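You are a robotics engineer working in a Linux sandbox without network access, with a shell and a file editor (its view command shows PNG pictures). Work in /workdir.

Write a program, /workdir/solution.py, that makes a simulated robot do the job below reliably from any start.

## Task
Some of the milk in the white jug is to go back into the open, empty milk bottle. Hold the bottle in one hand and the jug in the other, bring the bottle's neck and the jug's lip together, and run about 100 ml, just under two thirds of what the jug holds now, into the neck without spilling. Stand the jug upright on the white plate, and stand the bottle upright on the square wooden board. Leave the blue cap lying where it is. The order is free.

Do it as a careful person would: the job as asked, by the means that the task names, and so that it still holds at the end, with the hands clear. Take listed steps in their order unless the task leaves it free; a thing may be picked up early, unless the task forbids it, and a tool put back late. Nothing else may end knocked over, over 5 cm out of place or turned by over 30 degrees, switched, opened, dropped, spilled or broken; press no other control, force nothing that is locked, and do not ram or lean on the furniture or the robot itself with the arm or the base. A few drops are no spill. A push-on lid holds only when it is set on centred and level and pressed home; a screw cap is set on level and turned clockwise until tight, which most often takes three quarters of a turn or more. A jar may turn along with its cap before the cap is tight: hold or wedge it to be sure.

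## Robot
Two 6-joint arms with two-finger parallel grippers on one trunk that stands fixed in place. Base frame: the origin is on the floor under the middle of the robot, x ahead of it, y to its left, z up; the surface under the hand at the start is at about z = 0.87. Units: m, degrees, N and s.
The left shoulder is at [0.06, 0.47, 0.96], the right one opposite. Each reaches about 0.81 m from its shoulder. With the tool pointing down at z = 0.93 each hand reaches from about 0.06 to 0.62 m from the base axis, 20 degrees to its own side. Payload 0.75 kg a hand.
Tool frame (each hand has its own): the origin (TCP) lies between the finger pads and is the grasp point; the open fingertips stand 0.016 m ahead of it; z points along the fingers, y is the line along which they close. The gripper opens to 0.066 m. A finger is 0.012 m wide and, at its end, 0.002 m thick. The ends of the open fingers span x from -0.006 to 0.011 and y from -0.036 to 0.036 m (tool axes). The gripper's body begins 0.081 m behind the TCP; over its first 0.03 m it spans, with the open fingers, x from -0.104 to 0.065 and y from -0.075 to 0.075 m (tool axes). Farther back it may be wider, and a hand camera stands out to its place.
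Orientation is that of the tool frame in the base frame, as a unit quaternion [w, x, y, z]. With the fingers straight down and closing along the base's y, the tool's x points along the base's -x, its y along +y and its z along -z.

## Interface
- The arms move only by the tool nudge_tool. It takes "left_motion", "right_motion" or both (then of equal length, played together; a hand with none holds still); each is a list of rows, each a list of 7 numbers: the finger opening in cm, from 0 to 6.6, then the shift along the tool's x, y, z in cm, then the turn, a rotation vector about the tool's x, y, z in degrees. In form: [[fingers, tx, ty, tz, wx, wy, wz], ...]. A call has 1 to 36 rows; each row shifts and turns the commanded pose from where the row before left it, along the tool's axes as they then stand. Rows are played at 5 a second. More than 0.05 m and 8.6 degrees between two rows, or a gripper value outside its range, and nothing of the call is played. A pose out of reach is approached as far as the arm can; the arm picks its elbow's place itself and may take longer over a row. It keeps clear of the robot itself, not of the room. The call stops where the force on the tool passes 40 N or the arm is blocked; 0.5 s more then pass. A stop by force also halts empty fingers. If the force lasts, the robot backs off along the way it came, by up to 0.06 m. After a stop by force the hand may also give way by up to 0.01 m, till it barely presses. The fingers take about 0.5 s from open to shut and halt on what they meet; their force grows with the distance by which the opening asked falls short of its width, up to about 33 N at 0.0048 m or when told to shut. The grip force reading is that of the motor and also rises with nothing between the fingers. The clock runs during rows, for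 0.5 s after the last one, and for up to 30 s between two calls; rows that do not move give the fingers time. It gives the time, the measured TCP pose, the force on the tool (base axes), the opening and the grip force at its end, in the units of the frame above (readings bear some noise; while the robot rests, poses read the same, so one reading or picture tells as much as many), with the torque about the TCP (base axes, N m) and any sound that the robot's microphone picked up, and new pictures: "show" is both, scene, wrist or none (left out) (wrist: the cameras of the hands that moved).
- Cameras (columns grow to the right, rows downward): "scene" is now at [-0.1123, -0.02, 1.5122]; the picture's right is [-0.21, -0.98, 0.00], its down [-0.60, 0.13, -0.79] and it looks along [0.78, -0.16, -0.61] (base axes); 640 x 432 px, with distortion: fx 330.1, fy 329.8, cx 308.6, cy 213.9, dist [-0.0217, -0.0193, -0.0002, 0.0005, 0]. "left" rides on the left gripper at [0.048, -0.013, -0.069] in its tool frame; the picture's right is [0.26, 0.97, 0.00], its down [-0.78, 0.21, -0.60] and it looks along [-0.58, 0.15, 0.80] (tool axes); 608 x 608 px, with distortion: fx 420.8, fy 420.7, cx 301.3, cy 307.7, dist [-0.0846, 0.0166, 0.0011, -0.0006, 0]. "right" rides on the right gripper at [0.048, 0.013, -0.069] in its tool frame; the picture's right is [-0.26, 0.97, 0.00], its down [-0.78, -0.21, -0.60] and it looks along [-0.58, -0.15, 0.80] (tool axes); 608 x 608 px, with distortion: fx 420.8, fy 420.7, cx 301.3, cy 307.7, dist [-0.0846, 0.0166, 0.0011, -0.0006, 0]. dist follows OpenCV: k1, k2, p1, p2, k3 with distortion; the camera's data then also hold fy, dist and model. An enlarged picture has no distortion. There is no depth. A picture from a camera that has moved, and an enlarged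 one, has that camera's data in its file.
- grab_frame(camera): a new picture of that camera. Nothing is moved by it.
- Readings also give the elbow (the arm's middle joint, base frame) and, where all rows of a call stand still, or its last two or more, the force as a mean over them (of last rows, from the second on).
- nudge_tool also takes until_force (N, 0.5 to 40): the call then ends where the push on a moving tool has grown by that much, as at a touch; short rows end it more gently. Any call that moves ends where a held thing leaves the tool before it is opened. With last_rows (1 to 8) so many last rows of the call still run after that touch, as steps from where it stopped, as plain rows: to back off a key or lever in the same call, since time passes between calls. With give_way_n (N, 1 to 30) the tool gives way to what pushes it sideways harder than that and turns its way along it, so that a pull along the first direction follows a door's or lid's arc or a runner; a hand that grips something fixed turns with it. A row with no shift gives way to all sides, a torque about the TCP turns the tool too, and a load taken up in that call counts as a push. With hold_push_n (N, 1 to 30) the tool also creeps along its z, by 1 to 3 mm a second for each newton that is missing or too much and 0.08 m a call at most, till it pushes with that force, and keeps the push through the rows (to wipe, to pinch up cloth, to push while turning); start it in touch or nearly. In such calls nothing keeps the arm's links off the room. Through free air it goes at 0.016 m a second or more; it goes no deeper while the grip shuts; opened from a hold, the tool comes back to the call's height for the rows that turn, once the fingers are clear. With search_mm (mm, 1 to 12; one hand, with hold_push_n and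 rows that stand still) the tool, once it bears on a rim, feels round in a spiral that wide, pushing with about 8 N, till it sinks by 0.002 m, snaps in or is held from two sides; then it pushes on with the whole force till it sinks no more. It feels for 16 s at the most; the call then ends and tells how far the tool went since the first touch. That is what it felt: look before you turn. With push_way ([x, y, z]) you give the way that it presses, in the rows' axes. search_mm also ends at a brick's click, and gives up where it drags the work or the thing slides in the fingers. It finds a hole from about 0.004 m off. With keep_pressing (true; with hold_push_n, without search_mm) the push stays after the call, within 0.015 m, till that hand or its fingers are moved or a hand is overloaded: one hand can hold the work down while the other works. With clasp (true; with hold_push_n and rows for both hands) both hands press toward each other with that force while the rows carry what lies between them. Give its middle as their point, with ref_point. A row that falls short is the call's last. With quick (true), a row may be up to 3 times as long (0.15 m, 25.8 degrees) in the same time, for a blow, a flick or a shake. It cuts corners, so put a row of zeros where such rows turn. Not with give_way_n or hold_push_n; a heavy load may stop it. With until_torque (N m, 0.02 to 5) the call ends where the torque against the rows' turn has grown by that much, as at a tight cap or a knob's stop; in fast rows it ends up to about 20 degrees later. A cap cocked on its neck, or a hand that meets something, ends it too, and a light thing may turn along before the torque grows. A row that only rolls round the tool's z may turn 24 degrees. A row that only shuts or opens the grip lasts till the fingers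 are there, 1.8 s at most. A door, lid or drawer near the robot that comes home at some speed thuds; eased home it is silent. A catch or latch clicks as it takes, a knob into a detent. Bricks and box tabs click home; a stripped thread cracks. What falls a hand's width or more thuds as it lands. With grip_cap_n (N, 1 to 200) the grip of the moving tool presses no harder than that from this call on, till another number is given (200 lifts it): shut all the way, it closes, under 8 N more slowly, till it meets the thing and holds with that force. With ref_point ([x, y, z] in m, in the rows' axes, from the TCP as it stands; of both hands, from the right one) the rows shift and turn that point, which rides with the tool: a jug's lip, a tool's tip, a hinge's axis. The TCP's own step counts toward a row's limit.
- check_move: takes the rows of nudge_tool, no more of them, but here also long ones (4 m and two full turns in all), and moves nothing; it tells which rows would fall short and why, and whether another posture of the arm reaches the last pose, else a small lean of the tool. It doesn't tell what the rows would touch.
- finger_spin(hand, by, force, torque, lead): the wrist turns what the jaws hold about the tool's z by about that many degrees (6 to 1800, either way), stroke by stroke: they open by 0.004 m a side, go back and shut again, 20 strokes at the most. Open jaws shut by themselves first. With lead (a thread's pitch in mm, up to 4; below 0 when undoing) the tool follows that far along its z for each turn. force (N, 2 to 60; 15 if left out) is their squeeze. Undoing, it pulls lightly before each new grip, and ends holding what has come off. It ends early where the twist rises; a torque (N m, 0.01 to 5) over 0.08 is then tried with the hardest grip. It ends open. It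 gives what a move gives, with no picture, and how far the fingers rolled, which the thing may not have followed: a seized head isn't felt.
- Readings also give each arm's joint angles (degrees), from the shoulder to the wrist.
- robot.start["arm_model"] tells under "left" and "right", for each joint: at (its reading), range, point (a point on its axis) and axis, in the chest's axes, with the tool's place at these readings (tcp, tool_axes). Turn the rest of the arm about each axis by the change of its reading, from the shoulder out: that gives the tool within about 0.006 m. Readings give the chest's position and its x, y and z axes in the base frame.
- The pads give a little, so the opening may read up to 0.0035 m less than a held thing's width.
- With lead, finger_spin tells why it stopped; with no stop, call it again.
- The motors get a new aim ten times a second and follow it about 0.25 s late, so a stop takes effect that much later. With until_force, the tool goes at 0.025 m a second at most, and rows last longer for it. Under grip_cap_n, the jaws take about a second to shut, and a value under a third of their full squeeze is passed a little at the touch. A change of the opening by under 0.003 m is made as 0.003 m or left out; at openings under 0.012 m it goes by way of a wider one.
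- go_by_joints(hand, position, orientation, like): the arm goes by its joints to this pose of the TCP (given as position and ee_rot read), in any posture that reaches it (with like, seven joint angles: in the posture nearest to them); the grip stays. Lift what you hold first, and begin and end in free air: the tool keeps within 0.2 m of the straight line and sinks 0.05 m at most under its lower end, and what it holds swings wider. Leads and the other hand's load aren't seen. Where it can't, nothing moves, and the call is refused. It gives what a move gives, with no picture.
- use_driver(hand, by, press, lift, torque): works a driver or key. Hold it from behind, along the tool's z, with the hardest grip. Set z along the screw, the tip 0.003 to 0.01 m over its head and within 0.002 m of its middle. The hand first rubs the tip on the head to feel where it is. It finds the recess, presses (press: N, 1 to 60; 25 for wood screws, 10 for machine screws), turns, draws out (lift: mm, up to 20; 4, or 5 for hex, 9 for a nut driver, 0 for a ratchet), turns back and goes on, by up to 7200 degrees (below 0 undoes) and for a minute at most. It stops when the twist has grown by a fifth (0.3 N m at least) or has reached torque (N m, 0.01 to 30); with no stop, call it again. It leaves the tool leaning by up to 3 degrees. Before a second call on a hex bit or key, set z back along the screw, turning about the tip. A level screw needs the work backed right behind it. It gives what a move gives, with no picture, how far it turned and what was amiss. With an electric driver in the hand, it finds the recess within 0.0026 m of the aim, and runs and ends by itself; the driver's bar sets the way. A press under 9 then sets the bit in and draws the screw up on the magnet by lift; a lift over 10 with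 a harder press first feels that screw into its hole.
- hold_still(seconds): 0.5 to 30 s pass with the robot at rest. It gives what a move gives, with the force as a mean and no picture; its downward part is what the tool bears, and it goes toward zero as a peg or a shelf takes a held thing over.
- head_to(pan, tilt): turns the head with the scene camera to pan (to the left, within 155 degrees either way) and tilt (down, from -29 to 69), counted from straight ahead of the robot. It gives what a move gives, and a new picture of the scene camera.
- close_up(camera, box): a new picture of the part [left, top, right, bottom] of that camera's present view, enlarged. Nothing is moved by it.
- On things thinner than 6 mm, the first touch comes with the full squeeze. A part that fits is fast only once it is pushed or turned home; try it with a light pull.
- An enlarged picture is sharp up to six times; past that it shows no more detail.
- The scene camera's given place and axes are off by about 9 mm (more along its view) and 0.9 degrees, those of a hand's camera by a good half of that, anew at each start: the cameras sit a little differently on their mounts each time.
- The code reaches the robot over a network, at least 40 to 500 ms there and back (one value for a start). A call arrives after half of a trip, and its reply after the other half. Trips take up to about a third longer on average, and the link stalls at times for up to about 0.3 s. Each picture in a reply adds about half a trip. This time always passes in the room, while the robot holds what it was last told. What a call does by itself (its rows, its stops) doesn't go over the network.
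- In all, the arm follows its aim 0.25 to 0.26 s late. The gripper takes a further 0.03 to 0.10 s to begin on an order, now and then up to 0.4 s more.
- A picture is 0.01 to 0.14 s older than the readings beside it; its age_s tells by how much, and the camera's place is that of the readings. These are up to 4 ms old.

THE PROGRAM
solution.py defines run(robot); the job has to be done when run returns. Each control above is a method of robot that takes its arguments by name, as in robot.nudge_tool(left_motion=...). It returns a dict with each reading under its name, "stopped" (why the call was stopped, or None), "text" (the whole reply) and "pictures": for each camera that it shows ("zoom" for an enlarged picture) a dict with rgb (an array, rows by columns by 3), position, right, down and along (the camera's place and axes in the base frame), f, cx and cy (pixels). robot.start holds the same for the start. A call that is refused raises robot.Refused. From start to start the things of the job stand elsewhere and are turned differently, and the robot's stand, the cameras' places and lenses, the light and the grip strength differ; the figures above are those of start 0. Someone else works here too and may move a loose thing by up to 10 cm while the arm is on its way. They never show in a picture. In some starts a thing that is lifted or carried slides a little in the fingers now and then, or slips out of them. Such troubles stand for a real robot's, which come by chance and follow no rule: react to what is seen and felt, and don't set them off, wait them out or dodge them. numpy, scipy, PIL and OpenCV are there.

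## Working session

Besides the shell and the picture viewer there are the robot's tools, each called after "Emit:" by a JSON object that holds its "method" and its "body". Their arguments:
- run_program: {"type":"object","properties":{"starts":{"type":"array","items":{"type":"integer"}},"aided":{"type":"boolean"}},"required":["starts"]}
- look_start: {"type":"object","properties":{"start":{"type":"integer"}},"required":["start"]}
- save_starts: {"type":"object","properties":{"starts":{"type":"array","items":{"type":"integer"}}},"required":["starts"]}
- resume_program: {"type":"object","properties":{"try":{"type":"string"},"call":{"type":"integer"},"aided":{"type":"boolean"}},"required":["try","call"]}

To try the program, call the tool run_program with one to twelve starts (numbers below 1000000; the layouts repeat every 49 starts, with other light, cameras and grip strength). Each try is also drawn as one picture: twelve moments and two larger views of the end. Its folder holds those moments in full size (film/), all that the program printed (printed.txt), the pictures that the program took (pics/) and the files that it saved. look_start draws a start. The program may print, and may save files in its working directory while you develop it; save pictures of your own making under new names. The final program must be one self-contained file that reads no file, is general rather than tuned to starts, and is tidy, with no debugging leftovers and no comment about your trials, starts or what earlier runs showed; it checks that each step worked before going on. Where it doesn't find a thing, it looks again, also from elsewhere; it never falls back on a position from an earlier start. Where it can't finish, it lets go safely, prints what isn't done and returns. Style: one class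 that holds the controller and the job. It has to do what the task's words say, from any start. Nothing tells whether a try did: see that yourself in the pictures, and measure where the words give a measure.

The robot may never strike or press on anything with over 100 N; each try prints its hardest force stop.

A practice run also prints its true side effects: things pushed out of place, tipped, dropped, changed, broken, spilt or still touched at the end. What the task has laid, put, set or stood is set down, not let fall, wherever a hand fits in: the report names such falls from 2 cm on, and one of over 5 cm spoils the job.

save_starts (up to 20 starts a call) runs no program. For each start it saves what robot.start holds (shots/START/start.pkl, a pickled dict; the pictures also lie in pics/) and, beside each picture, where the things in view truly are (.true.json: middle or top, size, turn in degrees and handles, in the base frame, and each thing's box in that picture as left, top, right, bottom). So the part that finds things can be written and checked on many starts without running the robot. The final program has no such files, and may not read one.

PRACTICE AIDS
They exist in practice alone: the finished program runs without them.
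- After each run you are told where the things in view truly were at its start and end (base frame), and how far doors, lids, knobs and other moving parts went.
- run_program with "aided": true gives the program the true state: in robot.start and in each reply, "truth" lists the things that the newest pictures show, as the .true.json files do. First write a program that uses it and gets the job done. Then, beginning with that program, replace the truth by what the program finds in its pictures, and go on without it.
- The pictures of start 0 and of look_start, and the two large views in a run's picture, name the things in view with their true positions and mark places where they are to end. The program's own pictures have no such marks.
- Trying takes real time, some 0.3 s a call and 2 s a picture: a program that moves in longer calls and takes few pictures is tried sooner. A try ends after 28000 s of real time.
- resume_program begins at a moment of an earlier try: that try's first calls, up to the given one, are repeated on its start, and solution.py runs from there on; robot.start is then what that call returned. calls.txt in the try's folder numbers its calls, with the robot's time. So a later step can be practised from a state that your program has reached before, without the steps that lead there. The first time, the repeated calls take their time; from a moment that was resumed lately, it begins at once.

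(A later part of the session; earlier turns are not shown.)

Emit:
{"method": "run_program", "body": {"starts": [32,71], "aided": true}}

```text
start 32: the program ran to its end; ended at 89 s after 81 calls; force stops 0; side effects: water jug tipped; spilled 95 ml or g; milk is still touched; water jug is still touched; something was spilt; picture: runs/033_start32/film.png
truly, at the start (base frame, m): milk bottle middle [0.521, 0.035, 0.991], turned 108.0 degrees; plastic water jug middle [0.395, -0.258, 0.935], turned -27.0 degrees; side plate middle [0.607, -0.196, 0.88], turned -82.0 degrees; veneered panel middle [0.359, 0.229, 0.879], turned 120.0 degrees; dish cloth middle [0.382, -0.568, 0.871], its own corners [[0.476, -0.667, 0.871], [0.482, -0.479, 0.871], [0.294, -0.472, 0.871], [0.288, -0.66, 0.871]], 100% lying open; sandwich press switch middle [0.529, 0.39, 0.898], turned to -7.0 degrees (shut -7.0, open 7.0); packet of digestives middle [0.569, -0.58, 0.903], turned -100.0 degrees; sandwich press plate middle [0.643, 0.5, 0.963], turned to -0.0 degrees (shut 0.0, open 100.0); sandwich press middle [0.666, 0.5, 0.904], turned -90.0 degrees
truly, at the end (base frame, m): milk bottle middle [0.398, -0.108, 1.021], turned 91.0 degrees; plastic water jug middle [0.5, -0.122, 1.187], turned -9.0 degrees; side plate middle [0.607, -0.196, 0.88], turned -82.0 degrees; veneered panel middle [0.359, 0.229, 0.879], turned 120.0 degrees; lid middle [0.32, -0.07, 0.877], turned 90.0 degrees; tea box middle [0.77, -0.157, 0.909], turned -90.0 degrees
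truly, parts that move: sandwich press switch turns from -7 (shut) to 7 (open) degrees: -7 at the start, -7 to -7 on the way, -7 at the end; sandwich press plate turns from 0 (shut) to 100 (open) degrees: -0 at the start, -0 to -0 on the way, -0 at the end; radio volume knob turns from 0 (shut) to 270 (open) degrees: 0 at the start, 0 to 0 on the way, 0 at the end; kitchen scale tare button slides from 0 (shut) to 2 (open) mm: -0 at the start, -0 to -0 on the way, -0 at the end; radio tuning knob turns from 0 (shut) to 270 (open) degrees: 0 at the start, 0 to 0 on the way, 0 at the end
full 172.32903771859793 69.30557045508226 80.50466558506832
tilt 80.0870955156553
left 74.91904072616035 poured 97.40999699243758

start 71: the program ran to its end; ended at 113 s after 99 calls; force stops 0; side effects: water jug tipped; spilled 99 ml or g; milk is still touched; water jug is still touched; something was spilt; picture: runs/033_start71/film.png
truly, at the start (base frame, m): milk bottle middle [0.383, -0.074, 0.991], turned -9.0 degrees; plastic water jug middle [0.428, -0.271, 0.935], turned -71.0 degrees; side plate middle [0.62, -0.194, 0.88], turned 90.0 degrees; veneered panel middle [0.416, 0.273, 0.879], turned -17.0 degrees; dish cloth middle [0.382, -0.668, 0.871], its own corners [[0.476, -0.767, 0.871], [0.482, -0.579, 0.871], [0.294, -0.572, 0.871], [0.288, -0.76, 0.871]], 100% lying open; sandwich press switch middle [0.529, 0.29, 0.898], turned to -7.0 degrees (shut -7.0, open 7.0); sandwich press plate middle [0.643, 0.4, 0.963], turned to -0.0 degrees (shut 0.0, open 100.0); lid middle [0.32, -0.17, 0.877], turned 90.0 degrees; packet of digestives middle [0.569, -0.68, 0.903], turned -100.0 degrees; sandwich press middle [0.666, 0.4, 0.904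], turned -90.0 degrees
truly, at the end (base frame, m): milk bottle middle [0.373, -0.081, 1.032], turned -10.0 degrees; plastic water jug middle [0.479, -0.094, 1.196], turned -10.0 degrees; side plate middle [0.62, -0.194, 0.88], turned 90.0 degrees; veneered panel middle [0.416, 0.273, 0.879], turned -17.0 degrees; lid middle [0.32, -0.17, 0.877], turned 90.0 degrees
truly, parts that move: sandwich press switch turns from -7 (shut) to 7 (open) degrees: -7 at the start, -7 to -7 on the way, -7 at the end; sandwich press plate turns from 0 (shut) to 100 (open) degrees: -0 at the start, -0 to -0 on the way, -0 at the end; kitchen scale tare button slides from 0 (shut) to 2 (open) mm: -0 at the start, -0 to -0 on the way, -0 at the end; radio volume knob turns from 0 (shut) to 270 (open) degrees: 0 at the start, 0 to 0 on the way, 0 at the end
full 173.09507434910577 69.24806034940073 80.42604747832878
tilt 80.29684621805123
left 68.32431522086425 poured 104.77075912824152
```

```bash
cd /workdir; grep -n -A12 "def volume" core.py; grep -n -A16 "def milk_edge" core.py; grep -n "JUG_DEPTH *,.*=" core.py; ls runs | grep -E "^01[6-9]|^02[01]"; grep -h -i -E "edge|V |vol" runs/018_start32/printed.txt runs/019_start32/printed.txt runs/02[01]_start32/printed.txt | head -20; grep " edge" runs/033*/trace.txt
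```

```text
457:    def volume(edge, tilt):
458-        """The ml in the jug at this tilt when the milk's edge crosses the floor that far above its middle."""
459-        height = (np.arange(200) + 0.5) / 200
460-        radius = JUG_FLOOR + (JUG_BORE - JUG_FLOOR) * height
461-        s = np.clip((edge - height * JUG_DEPTH / np.tan(np.radians(tilt))) / radius, -1, 1)
462-        return 1e6 * JUG_DEPTH * np.mean(radius ** 2 * (np.arccos(-s) + s * np.sqrt(1 - s * s)))
463-
464-    def milk_edge(self, view, p, R, up):
465-        """Where the milk's edge crosses the floor of the tilted jug, and how sharp it is."""
466-        slope = unit(R.T @ up * [1, 1, 0])
467-        offsets, best = np.arange(-0.034, 0.034, 0.0002), (0.0, 0.0)
468-        for skew in np.arange(-4, 4.1, 1):
469-            side = turn(UP, 90 + skew) @ slope
464:    def milk_edge(self, view, p, R, up):
465-        """Where the milk's edge crosses the floor of the tilted jug, and how sharp it is."""
466-        slope = unit(R.T @ up * [1, 1, 0])
467-        offsets, best = np.arange(-0.034, 0.034, 0.0002), (0.0, 0.0)
468-        for skew in np.arange(-4, 4.1, 1):
469-            side = turn(UP, 90 + skew) @ slope
470-            grid = offsets[:, None, None] * slope + np.linspace(-0.024, 0.024, 49)[:, None] * side - JUG_DEPTH * UP
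471-            shades = self.sample(view["log"], self.project(view, p + grid @ R.T)).mean((1, 2))
472-            fall = -gaussian_filter1d(shades, 2, order=1, mode="nearest")
473-            fall -= median_filter(fall, 41, mode="nearest")
474-            best = max(best, (fall.max(), offsets[fall.argmax()]))
475-        return best[1], best[0]
476-
477-    # -------------------------------------------------------------------- finding
478-
479-    def outline(self, thing):
480-        return dict(jug=self.body_outline, bottle=self.neck_outline, plate=self.plate_outline, board=self.board_outline)[thing]
14:JUG_DEPTH, JUG_BORE, JUG_FLOOR = 0.126, 0.047, 0.045      # inside: depth, radius at the rim and at the floor
016_start32
017_start32
018_start32
019_start32
020_start32
021_start32
  gauge 0.66 tilt 60.0 edge 7.2 (0.084) V 153.8 60
  gauge 0.56 tilt 56.9 edge 10.4 (0.066) V 156.1 57
  gauge 0.56 tilt 57.0 edge 10.0 (0.074) V 153.8 57
  gauge 0.54 tilt 53.4 edge 13.8 (0.078) V 156.3 54
  gauge 0.54 tilt 53.3 edge 13.8 (0.086) V 155.9 54
  gauge 0.57 tilt 51.2 edge 15.4 (0.095) V 153.5 51
  gauge 0.57 tilt 51.3 edge 15.4 (0.091) V 153.8 51
  gauge 0.66 tilt 57.3 edge 10.0 (0.079) V 156.1 57
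  gauge 0.67 tilt 57.3 edge 9.6 (0.085) V 153.2 57
  gauge 0.65 tilt 59.7 edge -9.2 (0.060) V 62.4 60
  gauge 0.65 tilt 59.8 edge -9.2 (0.062) V 62.4 60
  gauge 0.66 tilt 57.7 edge -8.0 (0.064) V 62.2 58
  gauge 0.66 tilt 57.5 edge -8.0 (0.064) V 61.7 57
  gauge 0.54 tilt 53.4 edge -5.2 (0.058) V 62.7 54
  gauge 0.55 tilt 53.5 edge -4.8 (0.062) V 64.3 54
  gauge 0.56 tilt 51.6 edge -4.2 (0.052) V 62.2 51
  gauge 0.58 tilt 51.5 edge -4.4 (0.060) V 61.4 51
V 153.8351103173242 48.10107410235354
V 153.8351103173242 45.7162321225805
V 153.8351103173242 47.918119414559584
runs/033_start32/trace.txt: 55  56.6   edge 14.2 sharp 0.054 V 171.5
runs/033_start32/trace.txt: 58  58.9   edge 16.2 sharp 0.059 V 173.2
runs/033_start32/trace.txt: 78  86.2   edge -2.8 sharp 0.020 V 75.4
runs/033_start32/trace.txt: 81  88.5   edge -2.2 sharp 0.027 V 74.5
runs/033_start71/trace.txt: 73  78.4   edge 15.6 sharp 0.046 V 173.1
runs/033_start71/trace.txt: 76  80.7   edge 16.2 sharp 0.046 V 173.1
runs/033_start71/trace.txt: 96 110.0   edge -4.0 sharp 0.021 V 69.7
runs/033_start71/trace.txt: 99 112.3   edge -4.0 sharp 0.022 V 66.9
```

```bash
cd /workdir; ls; wc -l job.py; sed -n 1,330p job.py
```

```text
__pycache__
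core.py
dev
job.py
lib.py
pics
runs
shots
solution.py
start0
vis.py
1234 job.py
"""Pours 100 ml from the jug into the milk bottle, then stands the bottle on the board and the jug on the plate."""
import cv2
import numpy as np
from scipy.ndimage import gaussian_filter1d, maximum_filter1d, median_filter

UP = np.array([0.0, 0.0, 1.0])
HANDS = ("left", "right")
JOINTS = [0, 1, 3, 4, 5, 6]            # the readings hold one joint that never turns
DEAD_BAND = np.array([0.15, 0.95, 0.3, 0.15, 0.3, 0.2])   # degrees by which friction holds each joint back
ARM_DOUBT = np.array([1.2, 0.8, 0.8, 4, 1.2, 3.5, 0.009, 0.009, 0.004])   # of each joint's reading (degrees) and the arm's place (m)

TABLE = 0.87
JUG_RADIUS, JUG_HEIGHT = 0.05, 0.13
JUG_HANDLE = np.array([(0.048, -0.0241), (0.068, -0.0229), (0.076, -0.0271), (0.08, -0.0351),
                       (0.08, -0.0824), (0.077, -0.0899), (0.071, -0.0952), (0.048, -0.1036)])
JUG_DEPTH, JUG_BORE, JUG_FLOOR = 0.126, 0.047, 0.045      # inside: depth, radius at the rim and at the floor
BAR_RADIUS = 0.0054
NECK_RADIUS, BOTTLE_HEIGHT = 0.018, 0.24
PLATE_RADIUS, PLATE_HEIGHT, PLATE_FLOOR = 0.0997, 0.02, 0.006
BOARD_SIDE, BOARD_HEIGHT = 0.1595, 0.018
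HEIGHT = dict(jug=JUG_HEIGHT, bottle=BOTTLE_HEIGHT, plate=PLATE_HEIGHT, board=BOARD_HEIGHT)
HAND_FOR = dict(jug="right", plate="right", bottle="left", board="left")
HELD_BY = dict(left="bottle", right="jug")
FOUND, FAINT = 0.42, 0.32              # the least scores at which an outline counts as seen: anywhere, and where expected
LOOK = dict(jug=(0.06, 0.14, 0.36), bottle=(0.01, 0.1, 0.35),   # a close-up's middle below the top, its half width, the least score
            plate=(0, 0.15, 0.38), board=(0.01, 0.17, 0.3))
PATIENCE = 9                           # how many setbacks end the job

AMOUNT = 100.0                         # ml
LIP = np.array([-0.0485, 0, 0])        # in the jug's frame, opposite the handle
LOOP = np.array([0.08, 0, -0.05])      # where the fingers close on the handle
HANDLE_YAW = -57                       # the handle's best direction, counted from the right arm's line
POUR_PLACE = np.array([0.39, -0.10, 1.14])                # of the bottle's mouth, with the jug facing the head
POUR_YAW = 172
JUG_WAITS = np.array([0.42, -0.33, 1.06])                 # where the held things are out of the way
BOTTLE_WAITS = np.array([0.40, 0.52, 1.27])


def unit(v):
    v = np.asarray(v, float)
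    return v / np.maximum(np.linalg.norm(v, axis=-1, keepdims=True), 1e-12)


def matrix(rotvec):
    return cv2.Rodrigues(np.asarray(rotvec, float))[0]


def rotvec(R):
    return cv2.Rodrigues(R)[0].ravel()


def turn(axis, degrees):
    return matrix(unit(axis) * np.radians(degrees))


def heading(yaw):
    return np.array([np.cos(np.radians(yaw)), np.sin(np.radians(yaw)), 0.0])


def yaw_of(v):
    return np.degrees(np.arctan2(v[1], v[0]))


def wrap(degrees):
    return (degrees + 180) % 360 - 180


def tilt_of(R):
    return np.degrees(np.arccos(np.clip(R[2, 2], -1, 1)))


def leaning(axis):
    """The shortest turn that takes the vertical to this axis."""
    return turn(np.cross(UP, axis), np.degrees(np.arccos(np.clip(axis[2], -1, 1))))


def upright(R):
    return turn(UP, yaw_of(R[:, 0]))


def tool(yaw, pitch, roll=0):
    """Fingers toward yaw and pitched down; the camera is beneath them at roll 0, on top at 180."""
    z = heading(yaw) * np.cos(np.radians(pitch)) - UP * np.sin(np.radians(pitch))
    y = heading(yaw + 90)
    return np.column_stack([np.cross(y, z), y, z]) @ turn(UP, roll)


def arc(radius, z, angles):
    """Points and tangents of a level circle."""
    c, s = np.cos(angles), np.sin(angles)
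    return np.c_[radius * c, radius * s, z + 0 * c], np.c_[-s, c, 0 * c]


def line(a, b, count):
    a, b = np.asarray(a, float), np.asarray(b, float)
    return np.linspace(a, b, count), np.tile(unit(b - a), (count, 1))


def joined(parts):
    return np.vstack([p for p, _ in parts]), np.vstack([t for _, t in parts])


class MilkPourer:
    def __init__(self, robot):
        start = robot.start
        self.robot, self.state = robot, start
        self.arm = {hand: self.read_arm_model(start, hand) for hand in HANDS}
        self.opening = {hand: 6.6 for hand in HANDS}
        self.mount = {hand: self.calibrate_camera(hand, start["pictures"][hand]) for hand in HANDS}
        self.head, self.scene = None, None                  # the head camera's correction and its newest view
        self.hold, self.origin = {}, {}                     # for each hand: its thing's pose in it, and where that stood
        self.seen, self.turned = {}, {}                     # where each thing last stood, and how it was turned
        self.in_loop, self.full = False, None               # whether a finger is in the jug's handle; the ml at first
        self.setbacks = 0
        self.to_do = ["pour the milk", "stand the bottle on the board", "stand the jug on the plate"]

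    # -------------------------------------------------------------------- the job

    def run(self):
        steps, troubles = dict(zip(self.to_do, (self.pour, self.stand_bottle, self.stand_jug))), []
        while self.setbacks < PATIENCE:
            try:
                if troubles:
                    self.recover(afresh=troubles[-1] in troubles[:-1])
                else:
                    self.take_stock()
                while self.to_do:
                    steps[self.to_do[0]]()
                    del self.to_do[0]
                print("The job is done.")
                return
            except (RuntimeError, self.robot.Refused) as trouble:
                print("Trouble:", trouble)
                troubles.append(str(trouble))
                self.setbacks += 1
        self.give_up()

    def take_stock(self):
        for thing in HEIGHT:
            try:
                self.find(thing)
            except RuntimeError as trouble:
                print("For now,", trouble)

    def recover(self, afresh):
        """Bring a held jug upright, put the bottle back (afresh, the jug too), and take the empty hands away."""
        self.jug_aside()
        self.put_back("left")
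        if afresh or not self.holding("right"):
            self.put_back("right")

    def give_up(self):
        for step in (self.jug_aside, lambda: self.put_back("left"), lambda: self.put_back("right")):
            try:
                step()
            except (RuntimeError, self.robot.Refused) as trouble:
                print("Trouble:", trouble)
        print("Not done:", "; ".join(self.to_do))

    def put_back(self, hand):
        if self.holding(hand):
            (p, R), (at, _) = self.origin[hand], self.held(hand)
            if np.linalg.norm((p - at)[:2]) > 0.015:
                self.carry(hand, np.r_[p[:2], max(at[2], p[2] + 0.025)], R)
            self.carry(hand, p - 0.003 * UP, R, step=0.005)
            self.seen[HELD_BY[hand]] = p
        self.withdraw(hand)

    def hover(self, base, approach, aside):
        """Bring a held thing over its base; if that seems to have moved, look for it with the arm aside."""
        for _ in range(3):
            before = self.seen.get(base)
            if before is not None:
                pose = approach()
                if self.stays(base):
                    return pose
            aside()
            self.find(base)
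            if before is not None and np.linalg.norm(self.seen[base] - before) < 0.012:
                return approach()
        raise RuntimeError("the %s does not stay where it is" % base)

    def check_stands(self, thing, base):
        self.find(thing)
        if not self.stays(base):
            self.find(base)
        off = np.linalg.norm((self.seen[thing] - self.seen[base])[:2])
        print("The %s stands %.0f mm from the middle of the %s." % (thing, 1000 * off, base))
        if off > 0.03:
            raise RuntimeError("the %s does not stand on the %s" % (thing, base))

    def holding(self, hand):
        return hand in self.hold and self.gripping(hand)

    def gripping(self, hand):
        low, high = dict(left=(0.028, 0.043), right=(0.006, 0.016))[hand]
        return low < self.state[hand + "_width"] < high

    def held(self, hand):
        (p, R), (at, axes) = self.pose(hand), self.hold[hand]
        return p + R @ at, R @ axes

    def note(self, hand, p, R):
        """Keep this as the present pose of the thing in the hand."""
        at, axes = self.pose(hand)
        self.hold[hand] = axes.T @ (p - at), axes.T @ R

    def hand_for(self, hand, p, R):
        at, axes = self.hold[hand]
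        return p - R @ axes.T @ at, R @ axes.T

    def carry(self, hand, p, R, step=0.02, angle=5, **more):
        self.go(hand, *self.hand_for(hand, p, R), step=step, angle=angle, **more)
        if not self.gripping(hand):
            raise RuntimeError("the %s hand has lost its hold" % hand)

    def withdraw(self, hand):
        """Open the hand, draw it back and up, and bring it home."""
        self.hold.pop(hand, None)
        if self.at_home(hand):
            return
        if self.opening[hand] < 3:
            self.grip(hand, 6.6 if hand == "left" else 3.2, grip_cap_n=200)
        if hand == "right" and self.in_loop:
            self.leave_loop()
        p, R = self.pose(hand)
        if p[2] < 1.16:
            inward = -heading(self.azimuth(hand, p))
            for ways, step in (([-0.055 * R[:, 2] + up * UP for up in (0, 0.02)], 0.012),
                               ([-0.07 * R[:, 2] + max(1.16 - p[2], 0.04) * UP + k * inward for k in (0, 0.04, 0.08, 0.12)], 0.03)):
                way = next((way for way in ways if self.reaches(hand, [(p + way, R)], self.joints(hand))), None)
                if way is not None:
                    self.go(hand, p + way, R, step=step)
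        self.opening[hand] = 6.6
        self.swing(hand, self.arm[hand]["at"])

    def at_home(self, hand):
        return np.abs(self.joints(hand) - self.arm[hand]["at"]).max() < 4

    # -------------------------------------------------------------------- the jug

    def take_jug(self):
        """Turn the jug till its handle suits the right arm, then put a finger through the loop and grip."""
        G = tool(90, 22)
        for _ in range(4):
            p, R = self.find("jug")
            if self.suits(p, R, 21):
                first, steep = p + R @ [0.03, -0.115, 0.025], R @ tool(90, 45)
                self.swing("right", self.posture("right", first + 0.03 * UP, steep, [0, 0, 115, 60, 70, -100]))
                self.go("right", first, steep)
                p, R = self.sight_jug(R, 46)
                if self.suits(p, R, 31):
                    break
                self.withdraw("right")
            self.turn_jug(p, R)
        else:
            raise RuntimeError("the jug's handle will not come round")
        self.go("right", p + R @ (LOOP - 0.065 * G[:, 2] + [-0.012, 0, 0]), R @ G)
        p, R = self.learn("jug", *self.sight("right", self.jug_outline, p, R, 0.006, 2, 1.5, 0.33))
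        self.opening["right"], self.in_loop = 3.0, True
        for back, within in ((0.035, 0.003), (-0.002, 0.002)):
            self.go("right", p + R @ (LOOP - 0.003 * G[:, 0] - back * G[:, 2]), R @ G, within, step=0.011)
        self.grip("right", 0, 5)
        if not self.gripping("right"):
            raise RuntimeError("the fingers have missed the jug's handle")
        p, R = self.sight("right", self.jug_outline, p, R, 0.004, 0.7, 2, 0.28)
        self.origin["right"] = p, upright(R)
        self.note("right", *self.origin["right"])

    def leave_loop(self):
        """Draw the open finger out of the jug's handle, low and level, till the head sees the jug left behind."""
        for _ in range(3):
            p, R = self.pose("right")
            ahead, low = heading(yaw_of(R[:, 2])), np.r_[p[:2], max(p[2] - 0.012, TABLE + 0.07)]
            for back in (0.003, 0.025, 0.055):
                self.go("right", low - back * ahead, R, step=0.008)
            if (self.glance("jug") - self.pose("right")[0]) @ ahead > 0.04:
                self.in_loop = False
                return
        raise RuntimeError("the finger does not come out of the jug's handle")

    def suits(self, p, R, slack):
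        return abs(wrap(yaw_of(R[:, 0]) - self.azimuth("right", p) - HANDLE_YAW)) < slack and self.range("right", p) < 0.52 + slack / 1000

    def turn_jug(self, p, R):
        """Pinch the jug's rim from above, and set the jug down within good reach with its handle turned."""
        azimuth, far = self.azimuth("right", p), self.range("right", p) > 0.49
        shift = self.free_place(p) - p
        side = next(azimuth + a for a in (-90, -130, -55) if abs(wrap(azimuth + a - yaw_of(R[:, 0]))) > 33)
        G = R.T @ tool(side + 90, 62 if far else 90)
        pinch = R.T @ heading(side) * (JUG_BORE + 0.0012) - 0.012 * UP
        first = p + R @ (0.5 * pinch - 0.095 * G[:, 2] + 0.025 * G[:, 0])
        self.swing("right", self.posture("right", first, R @ G, [azimuth, 20, 70, 0, 90, azimuth - side - 90]))
        p, seen = self.sight_jug(R, 40)
        spin = wrap(yaw_of(R.T @ seen[:, 0]))
        if abs(wrap(yaw_of(pinch) - spin)) < 22:
            raise RuntimeError("the jug's handle is in the fingers' way")
        self.opening["right"] = 4.0
        self.go("right", p + R @ (pinch - 0.045 * G[:, 2]), R @ G, 0.003, step=0.02)
        p, _ = self.learn("jug", *self.sight("right", self.body_outline, p, R, 0.004, 1.5, 0, 0.33))
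        self.go("right", p + R @ pinch, R @ G, 0.002, step=0.012)
        self.grip("right", 0, 5)
        if not 0.001 < self.state["right_width"] < 0.008:
            raise RuntimeError("the fingers have missed the jug's rim")
        at, axes = self.pose("right")
        middle = axes.T @ (p - at)
        wanted = wrap(self.azimuth("right", p + shift) + HANDLE_YAW - yaw_of(seen[:, 0]))
        for by in wanted * np.linspace(1, 0, 13):
            turned = turn(UP, by) @ axes
            end = p + shift - turned @ middle
            poses = [(at + 0.025 * UP, axes), (at + shift + 0.025 * UP, axes), (end + 0.025 * UP, turned), (end - 0.002 * UP, turned)]
            if self.reaches("right", poses + [(end - 0.055 * turned[:, 2], turned)], self.joints("right"), middle):
                break
        try:
            for pose, step in zip(poses, (0.01, 0.015, 0.015, 0.007)):
                self.go("right", *pose, step=step, angle=6, about=middle)
        except RuntimeError:
            if self.state["right_width"] > 0.001:
                p, R = self.pose("right")
                self.go("right", np.r_[p[:2], at[2]], R, step=0.007)
            raise
        self.seen["jug"] = p + shift
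        self.withdraw("right")

    def free_place(self, jug):
        """The place nearest to the jug where the right hand can turn it clear of the bottle, plate and cap."""
        bench = self.bench(TABLE + 0.01, 0.01)
        shade = self.sample(self.shade(self.scene), self.project(self.scene, bench))
        blue = bench[shade[:, 2] - shade[:, 0] > 0.9]
        places = np.vstack([jug, self.bench(jug[2], 0.01)])
```

```bash
cd /workdir; sed -n 330,640p job.py
```

```text
        places = np.vstack([jug, self.bench(jug[2], 0.01)])
        cost = np.linalg.norm(places - jug, axis=1)
        for things, room in ((self.seen.get("bottle", []), 0.23), (self.seen.get("plate", []), 0.17), (blue, 0.07)):
            gaps = np.linalg.norm((places[:, None] - np.reshape(things, (-1, 3)))[..., :2], axis=2)
            cost += 5 * np.maximum(room - gaps.min(1, initial=1), 0)
        cost += 5 * np.maximum(self.range("right", places) - 0.46, 0) + 5 * np.maximum(min(0.34, jug[0]) - places[:, 0], 0)
        return places[cost.argmin()]

    def watch_jug(self, shift, lean):
        """Find the held jug with the head camera; gives the picture and the jug's pose in it."""
        p, R = self.held("right")
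        view = self.zoom("scene", self.scene, p - (0.02 + 0.04 * R[2, 2]) * R[:, 2], 0.12 + 0.03 * R[2, 2])
        outline = self.tilted_outline if 48 < tilt_of(R) < 60 else self.body_outline
        for wider in (1, 3):
            at, axes, score = self.fit(view, outline, p, R, wider * shift, wider * lean, 0, p + R @ LOOP,
                                       50 * wider ** 0.7, 4 * wider, 0.52)
            if score > FOUND:
                return view, at, R @ leaning(R.T @ axes[:, 2])
        raise RuntimeError("the held jug is not to be seen")

    def track_jug(self, shift, lean):
        self.note("right", *self.watch_jug(shift, lean)[1:])

    def jug_aside(self):
        """Bring a held jug upright to where it waits, to the right of the bottle."""
        if not self.holding("right"):
            return
        p, R = self.held("right")
        waiting = JUG_WAITS, turn(UP, POUR_YAW + 170)
        if tilt_of(R) > 25:
            self.bring_lip(-0.02, 0.035, min(tilt_of(R), 52), step=0.006, angle=2)
            self.bring_lip(-0.06, 0.06, 28, side=0.08, step=0.015, angle=3)
            self.carry("right", JUG_WAITS + [0.06, 0.03, 0.08], waiting[1], angle=3)
        elif p[2] < JUG_WAITS[2] - 0.01:
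            self.carry("right", np.r_[p[:2], JUG_WAITS[2]], R, step=0.012)
        self.carry("right", *waiting, step=0.015)

    def jug_over_plate(self):
        goal = self.seen["plate"] + (PLATE_FLOOR - PLATE_HEIGHT + JUG_HEIGHT) * UP
        for yaw in (-78, -68, -88, -58):
            R = turn(UP, self.azimuth("right", goal) + yaw)
            poses = [self.hand_for("right", goal + way, R) for way in (0.04 * UP, 0.012 * unit(goal))]
            if self.reaches("right", poses, self.joints("right")):
                break
        self.carry("right", goal + 0.035 * UP, R)
        self.track_jug(0.008, 2)
        return goal, R

    def stand_jug(self):
        if "right" not in self.hold:
            self.take_jug()
            self.jug_aside()
        self.track_jug(0.012, 3)
        goal, R = self.hover("plate", self.jug_over_plate, self.jug_aside)
        self.carry("right", goal + 0.015 * UP, R, step=0.01, within=0.003)
        self.track_jug(0.003, 1)
        self.origin["right"] = goal, R
        self.put_back("right")
        self.check_stands("jug", "plate")

    # ----------------------------------------------------------------- the bottle

    def take_bottle(self):
        """Grip the bottle by its neck, from the side and with the camera on top."""
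        p, _ = self.find("bottle")
        azimuth = self.azimuth("left", p)
        for yaw, pitch in ((20 + 14 * (self.setbacks % 3), 15), (20, 15), (15, 12), (12, 8), (10, 2)):
            G = tool(azimuth + yaw, pitch, 180)
            q, short = self.inverse("left", p + 0.08 * UP - 0.11 * G[:, 2], G, [-azimuth, 0, 110, -60, 30, -110])
            if short < 0.002 and self.reaches("left", [(p - back * G[:, 2], G) for back in (0.07, -0.015)], q):
                break
        self.swing("left", q)
        p, R = self.learn("bottle", *self.sight("left", self.neck_outline, self.confirm("bottle"), np.eye(3), 0.05, 4, 0, FAINT))
        for back, span, lean in ((0.07, 0.02, 3), (0.035, 0.003, 1.5)):
            self.go("left", p - 0.006 * UP - back * G[:, 2], G, 0.005)
            p, R = self.learn("bottle", *self.sight("left", self.neck_outline, p, R, span, lean, 0, 0.36))
        self.go("left", p - 0.006 * UP - G @ [0.003, 0, 0.006], G, 0.002, step=0.012)
        self.grip("left", 0, 6, grip_cap_n=15)
        if not self.gripping("left"):
            raise RuntimeError("the fingers have missed the bottle's neck")
        self.origin["left"] = self.sight("left", self.neck_outline, p, R, 0.003, 1, 0, FAINT)[0], R
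        self.note("left", *self.origin["left"])

    def track_neck(self, view):
        """Find the held bottle's mouth, which may have slid down in the fingers; tells whether it was seen."""
        if not self.gripping("left"):
            raise RuntimeError("the left hand has lost its hold")
        (p, R), scores = self.held("left"), []
        for drop, shift, lean, tries in ((0, 0.001, 1, 1), (0.003, 0.002, 2, 3), (0.008, 0.002, 2, 3), (0.013, 0.002, 2, 3)):
            at, axes, score = self.fit(view, self.neck_outline, p - drop * UP, R, shift, lean, 0, None, 16000 * shift, tries, 0.52)
            scores.append(score)
            if score > 0.5:
                self.note("left", at, R @ leaning(R.T @ axes[:, 2]))
                return True
        return scores[0] > FAINT

    def check_neck(self):
        if not self.track_neck(self.look("left")):
            raise RuntimeError("the held bottle's neck is not to be seen")
        self.check_slide()

    def check_slide(self):
        if self.held("left")[0][2] < self.pose("left")[0][2] + 0.0015:
            raise RuntimeError("the bottle has slid down in the fingers")

    def bottle_to(self, p, yaws, **pace):
        """Carry the upright bottle's mouth there, with the hand turned from its arm's line by the first yaw that reaches."""
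        axes = self.hold["left"][1].T
        for yaw in yaws:
            R = turn(UP, self.azimuth("left", p) + yaw - yaw_of(axes[:, 2]))
            at, G = self.hand_for("left", p, R)
            if self.reaches("left", [(at, G), (at - 0.06 * G[:, 2], G)], self.joints("left")):
                break
        self.carry("left", p, R, **pace)

    def lift_bottle(self):
        """Begin slowly, so that fingers which lie on the neck's flare can close up on the neck."""
        p, R = self.held("left")
        way = UP - 0.4 * heading(self.azimuth("left", p))
        self.carry("left", p + 0.009 * way, R, step=0.0009)
        self.check_neck()
        self.carry("left", p + 0.03 * way, R, step=0.008)

    def bottle_over_board(self):
        goal, (p, R) = self.seen["board"] + BOTTLE_HEIGHT * UP, self.held("left")
        if p[2] < goal[2] + 0.02:
            self.carry("left", np.r_[p[:2], goal[2] + 0.02], R)
        self.bottle_to(goal + 0.02 * UP, (20, 40, 60, 0))
        self.track_neck(self.look("left"))
        return goal, upright(self.held("left")[1])

    def stand_bottle(self):
        if "left" not in self.hold:
            self.take_bottle()
            self.lift_bottle()
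        self.origin["left"] = self.hover("board", self.bottle_over_board, lambda: self.bottle_to(BOTTLE_WAITS, (20, 40)))
        self.put_back("left")
        self.check_stands("bottle", "board")

    # ------------------------------------------------------------------- pouring

    def pour(self):
        if "right" not in self.hold:
            self.take_jug()
        self.take_bottle()
        self.jug_aside()
        self.track_jug(0.012, 3)
        self.lift_bottle()
        self.bottle_to(POUR_PLACE, (20, 10), within=0.006)
        self.grip("left", 0, 1)
        self.check_neck()
        self.carry("right", JUG_WAITS + [0.06, 0.03, 0.08], turn(UP, POUR_YAW + 180))
        self.bring_lip(-0.06, 0.06, 28, side=0.08, step=0.02, angle=3)
        self.bring_lip(-0.04, 0.045, 43, step=0.015, angle=2)
        self.track_jug(0.008, 3)
        left = self.gauge()
        self.full = self.full or left
        extra = 1.3                                         # degrees: the last of the milk runs off slowly
        for _ in range(3):
            if self.full - left > AMOUNT - 9:
                break
            rest = max(self.full - AMOUNT, 0)
            self.run_out(self.brim_tilt(left + 15), self.brim_tilt(rest) + extra)
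            left = self.gauge()
            extra += self.brim_tilt(rest) - self.brim_tilt(left)
        print("Poured %.0f of %.0f ml." % (self.full - left, self.full))
        if self.full - left < AMOUNT - 15:
            raise RuntimeError("too little milk has run out")
        self.jug_aside()

    def bring_lip(self, ahead, above, tilt, side=0.0, **pace):
        """Tilt the jug about its lip while that goes to a place counted from the middle of the bottle's mouth."""
        R = turn(heading(POUR_YAW + 90), tilt) @ turn(UP, POUR_YAW + 180)
        lip = self.held("left")[0] + ahead * heading(POUR_YAW) + side * heading(POUR_YAW + 90) + above * UP
        at, axes = self.hold["right"]
        self.carry("right", lip - R @ LIP, R, about=at + axes @ LIP, **pace)

    def lip_over_neck(self, tilt, spare=0.0, **pace):
        """The lip just past the mouth's middle, as low as the jug's wall allows over the neck's edge."""
        self.bring_lip(0.0015, 0.006 + spare + (NECK_RADIUS + 0.002) / np.tan(np.radians(tilt)), tilt, **pace)

    @staticmethod
    def lowest(p, R):
        return p + unit(R[:, 2] * R[2, 2] - UP) * -LIP[0]

    def track_lip(self, widths):
        """Find the neck and the lip with the left hand's camera, searching ever wider; tells whether the lip was seen."""
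        view = self.look("left")
        self.track_neck(view)
        self.check_slide()
        p, R = self.held("right")
        lip = self.lowest(p, R)
        for shift in widths:
            at, axes, score = self.fit(view, self.body_outline, p, R, shift, 1 + 200 * shift, pivot=lip,
                                       reach=10 + 14000 * shift, tries=int(1 + 1500 * shift), good=0.5)
            if score > FOUND:
                self.note("right", p + self.lowest(at, axes) - lip, R)
                return True
        return False

    def track_tilt(self):
        """Take the jug's tilt from the head camera, and leave its lip where the left hand's camera saw it."""
        lip = self.lowest(*self.held("right"))
        _, p, R = self.watch_jug(0.004, 1)
        self.note("right", p + lip - self.lowest(p, R), R)

    def run_out(self, first, last):
        """Tilt the jug over the neck, degree by degree, and bring it back when the milk has stopped running."""
        for short, spare, widths in ((8, 0.006, (0.005,)), (5, 0.002, (0.003, 0.006)), (2, 0, (0.002, 0.005))):
            self.lip_over_neck(first - short, spare, step=0.005, angle=1.5)
            seen = self.track_lip(widths)
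        if not seen:
            raise RuntimeError("the jug's lip is not to be seen")
        tilts = np.linspace(first - 1, last, int(np.ceil(last - first)) + 2)
        try:
            for k, tilt in enumerate(tilts):
                if (len(tilts) - k) % 4 == 2:
                    self.track_tilt()
                self.lip_over_neck(tilt, angle=0.5)
                if not self.track_lip((0.001, 0.004)):
                    self.track_tilt()
            self.call("hold_still", seconds=3)
        finally:
            self.lip_over_neck(tilt_of(self.held("right")[1]) - 4, 0.001, angle=2)
            self.call("hold_still", seconds=1)
            self.lip_over_neck(60, 0.008, step=0.005, angle=2)

    def gauge(self):
        """The ml in the jug, from where the milk's edge crosses its floor while it faces the head."""
        readings = []
        for tilt in (55, 53, 56, 54):
            self.bring_lip(-0.015, 0.032, tilt, step=0.008, angle=1.5)
            self.call("hold_still", seconds=0.6)
            view, p, R = self.watch_jug(0.004, 1.5)
            self.note("right", p, R)
            edge, sharpness = self.milk_edge(view, p, R)
            if sharpness > 0.012:
                readings.append(self.volume(edge, tilt_of(R)))
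            if len(readings) > 1 and abs(readings[-1] - readings[-2]) < 8:
                return np.mean(readings[-2:])
        raise RuntimeError("the milk's edge is not to be seen")

    def brim_tilt(self, volume):
        """The tilt at which the jug just keeps this much; the milk stands a little over the lip."""
        tilts = np.arange(89.0, 45, -0.5)
        edges = JUG_DEPTH / np.tan(np.radians(tilts)) - JUG_BORE + 0.0013 / np.sin(np.radians(tilts))
        return np.interp(volume, [self.volume(edge, tilt) for edge, tilt in zip(edges, tilts)], tilts)

    @staticmethod
    def volume(edge, tilt):
        """The ml in the jug at this tilt when the milk's edge crosses the floor that far above its middle."""
        height = (np.arange(200) + 0.5) / 200
        radius = JUG_FLOOR + (JUG_BORE - JUG_FLOOR) * height
        s = np.clip((edge - height * JUG_DEPTH / np.tan(np.radians(tilt))) / radius, -1, 1)
        return 1e6 * JUG_DEPTH * np.mean(radius ** 2 * (np.arccos(-s) + s * np.sqrt(1 - s * s)))

    def milk_edge(self, view, p, R):
        """Where the milk's edge crosses the floor of the tilted jug, and how sharp it is."""
        slope = unit(R[2] * [1, 1, 0])
        offsets, best = np.arange(-0.034, 0.034, 0.0002), (0.0, 0.0)
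        for skew in np.arange(-4, 4.1, 1):
            side = turn(UP, 90 + skew) @ slope
            grid = offsets[:, None, None] * slope + np.linspace(-0.024, 0.024, 49)[:, None] * side - JUG_DEPTH * UP
            shades = self.sample(view["log"], self.project(view, p + grid @ R.T)).mean((1, 2))
            fall = -gaussian_filter1d(shades, 2, order=1, mode="nearest")
            fall -= median_filter(fall, 41, mode="nearest")
            best = max(best, (fall.max(), offsets[fall.argmax()]))
        return best[1], best[0]

    # -------------------------------------------------------------------- finding

    def find(self, thing, again=True):
        """The pose of a standing thing, from the head; failing that, from the head turned aside and from a raised hand."""
        hand, found = HAND_FOR[thing], None
        for pan in (0, 14, -14) if again else (0,):
            found = found or self.spot(thing, "scene", self.covered(self.look_around(pan), thing))
        self.look_around(0, again=False)
        if again and not found and self.at_home(hand):
            self.swing(hand, self.arm[hand]["at"] + [40, -5, -25, 0, 10, -25])
            found = self.spot(thing, hand, self.look(hand))
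            self.swing(hand, self.arm[hand]["at"])
        if not found:
            raise RuntimeError("the %s is not to be seen" % thing)
        self.seen[thing], self.turned[thing] = found
        return found

    def stays(self, base):
        """Whether the head sees the plate or the board where it last lay."""
        close = self.covered(self.zoom("scene", self.scene, self.seen[base], 0.16), base)
        return self.fit(close, self.outline(base), self.seen[base], self.turned[base], 0.001, 0.1, 0.3, reach=5)[2] > LOOK[base][2]

    def spot(self, thing, camera, view):
        """A standing thing's pose in this view, or None; each likely place is tried on an enlarged picture."""
        low, half, least = LOOK[thing]
        rough, best = self.head is None or camera != "scene", (least, None, None, None)
        for p, R in self.candidates(view, thing):
            close = self.zoom(camera, view, p - low * UP, half)
            close = self.covered(close, thing) if camera == "scene" else close
            p, R, score = self.fit(close, self.outline(thing), p, R, 0.02 if rough else 0.008, 1 if rough or thing == "jug" else 0.5,
                                   4 * (thing == "board"), reach=40, tries=3, good=0.55)
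            score *= min(self.colour_share(view, thing, p[None])[0] / (0.8 if thing == "bottle" else 0.5), 1)
            best = max(best, (score, p, R, close), key=lambda entry: entry[0])
            if score > least + 0.09:
                break
        _, p, R, close = best
        if p is None:
            return None
        if thing == "jug":
            p, R = self.with_handle(close, p, R @ turn(UP, yaw_of(R.T @ (p - view["eye"]))), 180)
            if self.head is None and camera == "scene":
                p, R = self.level_head(p, R)
```

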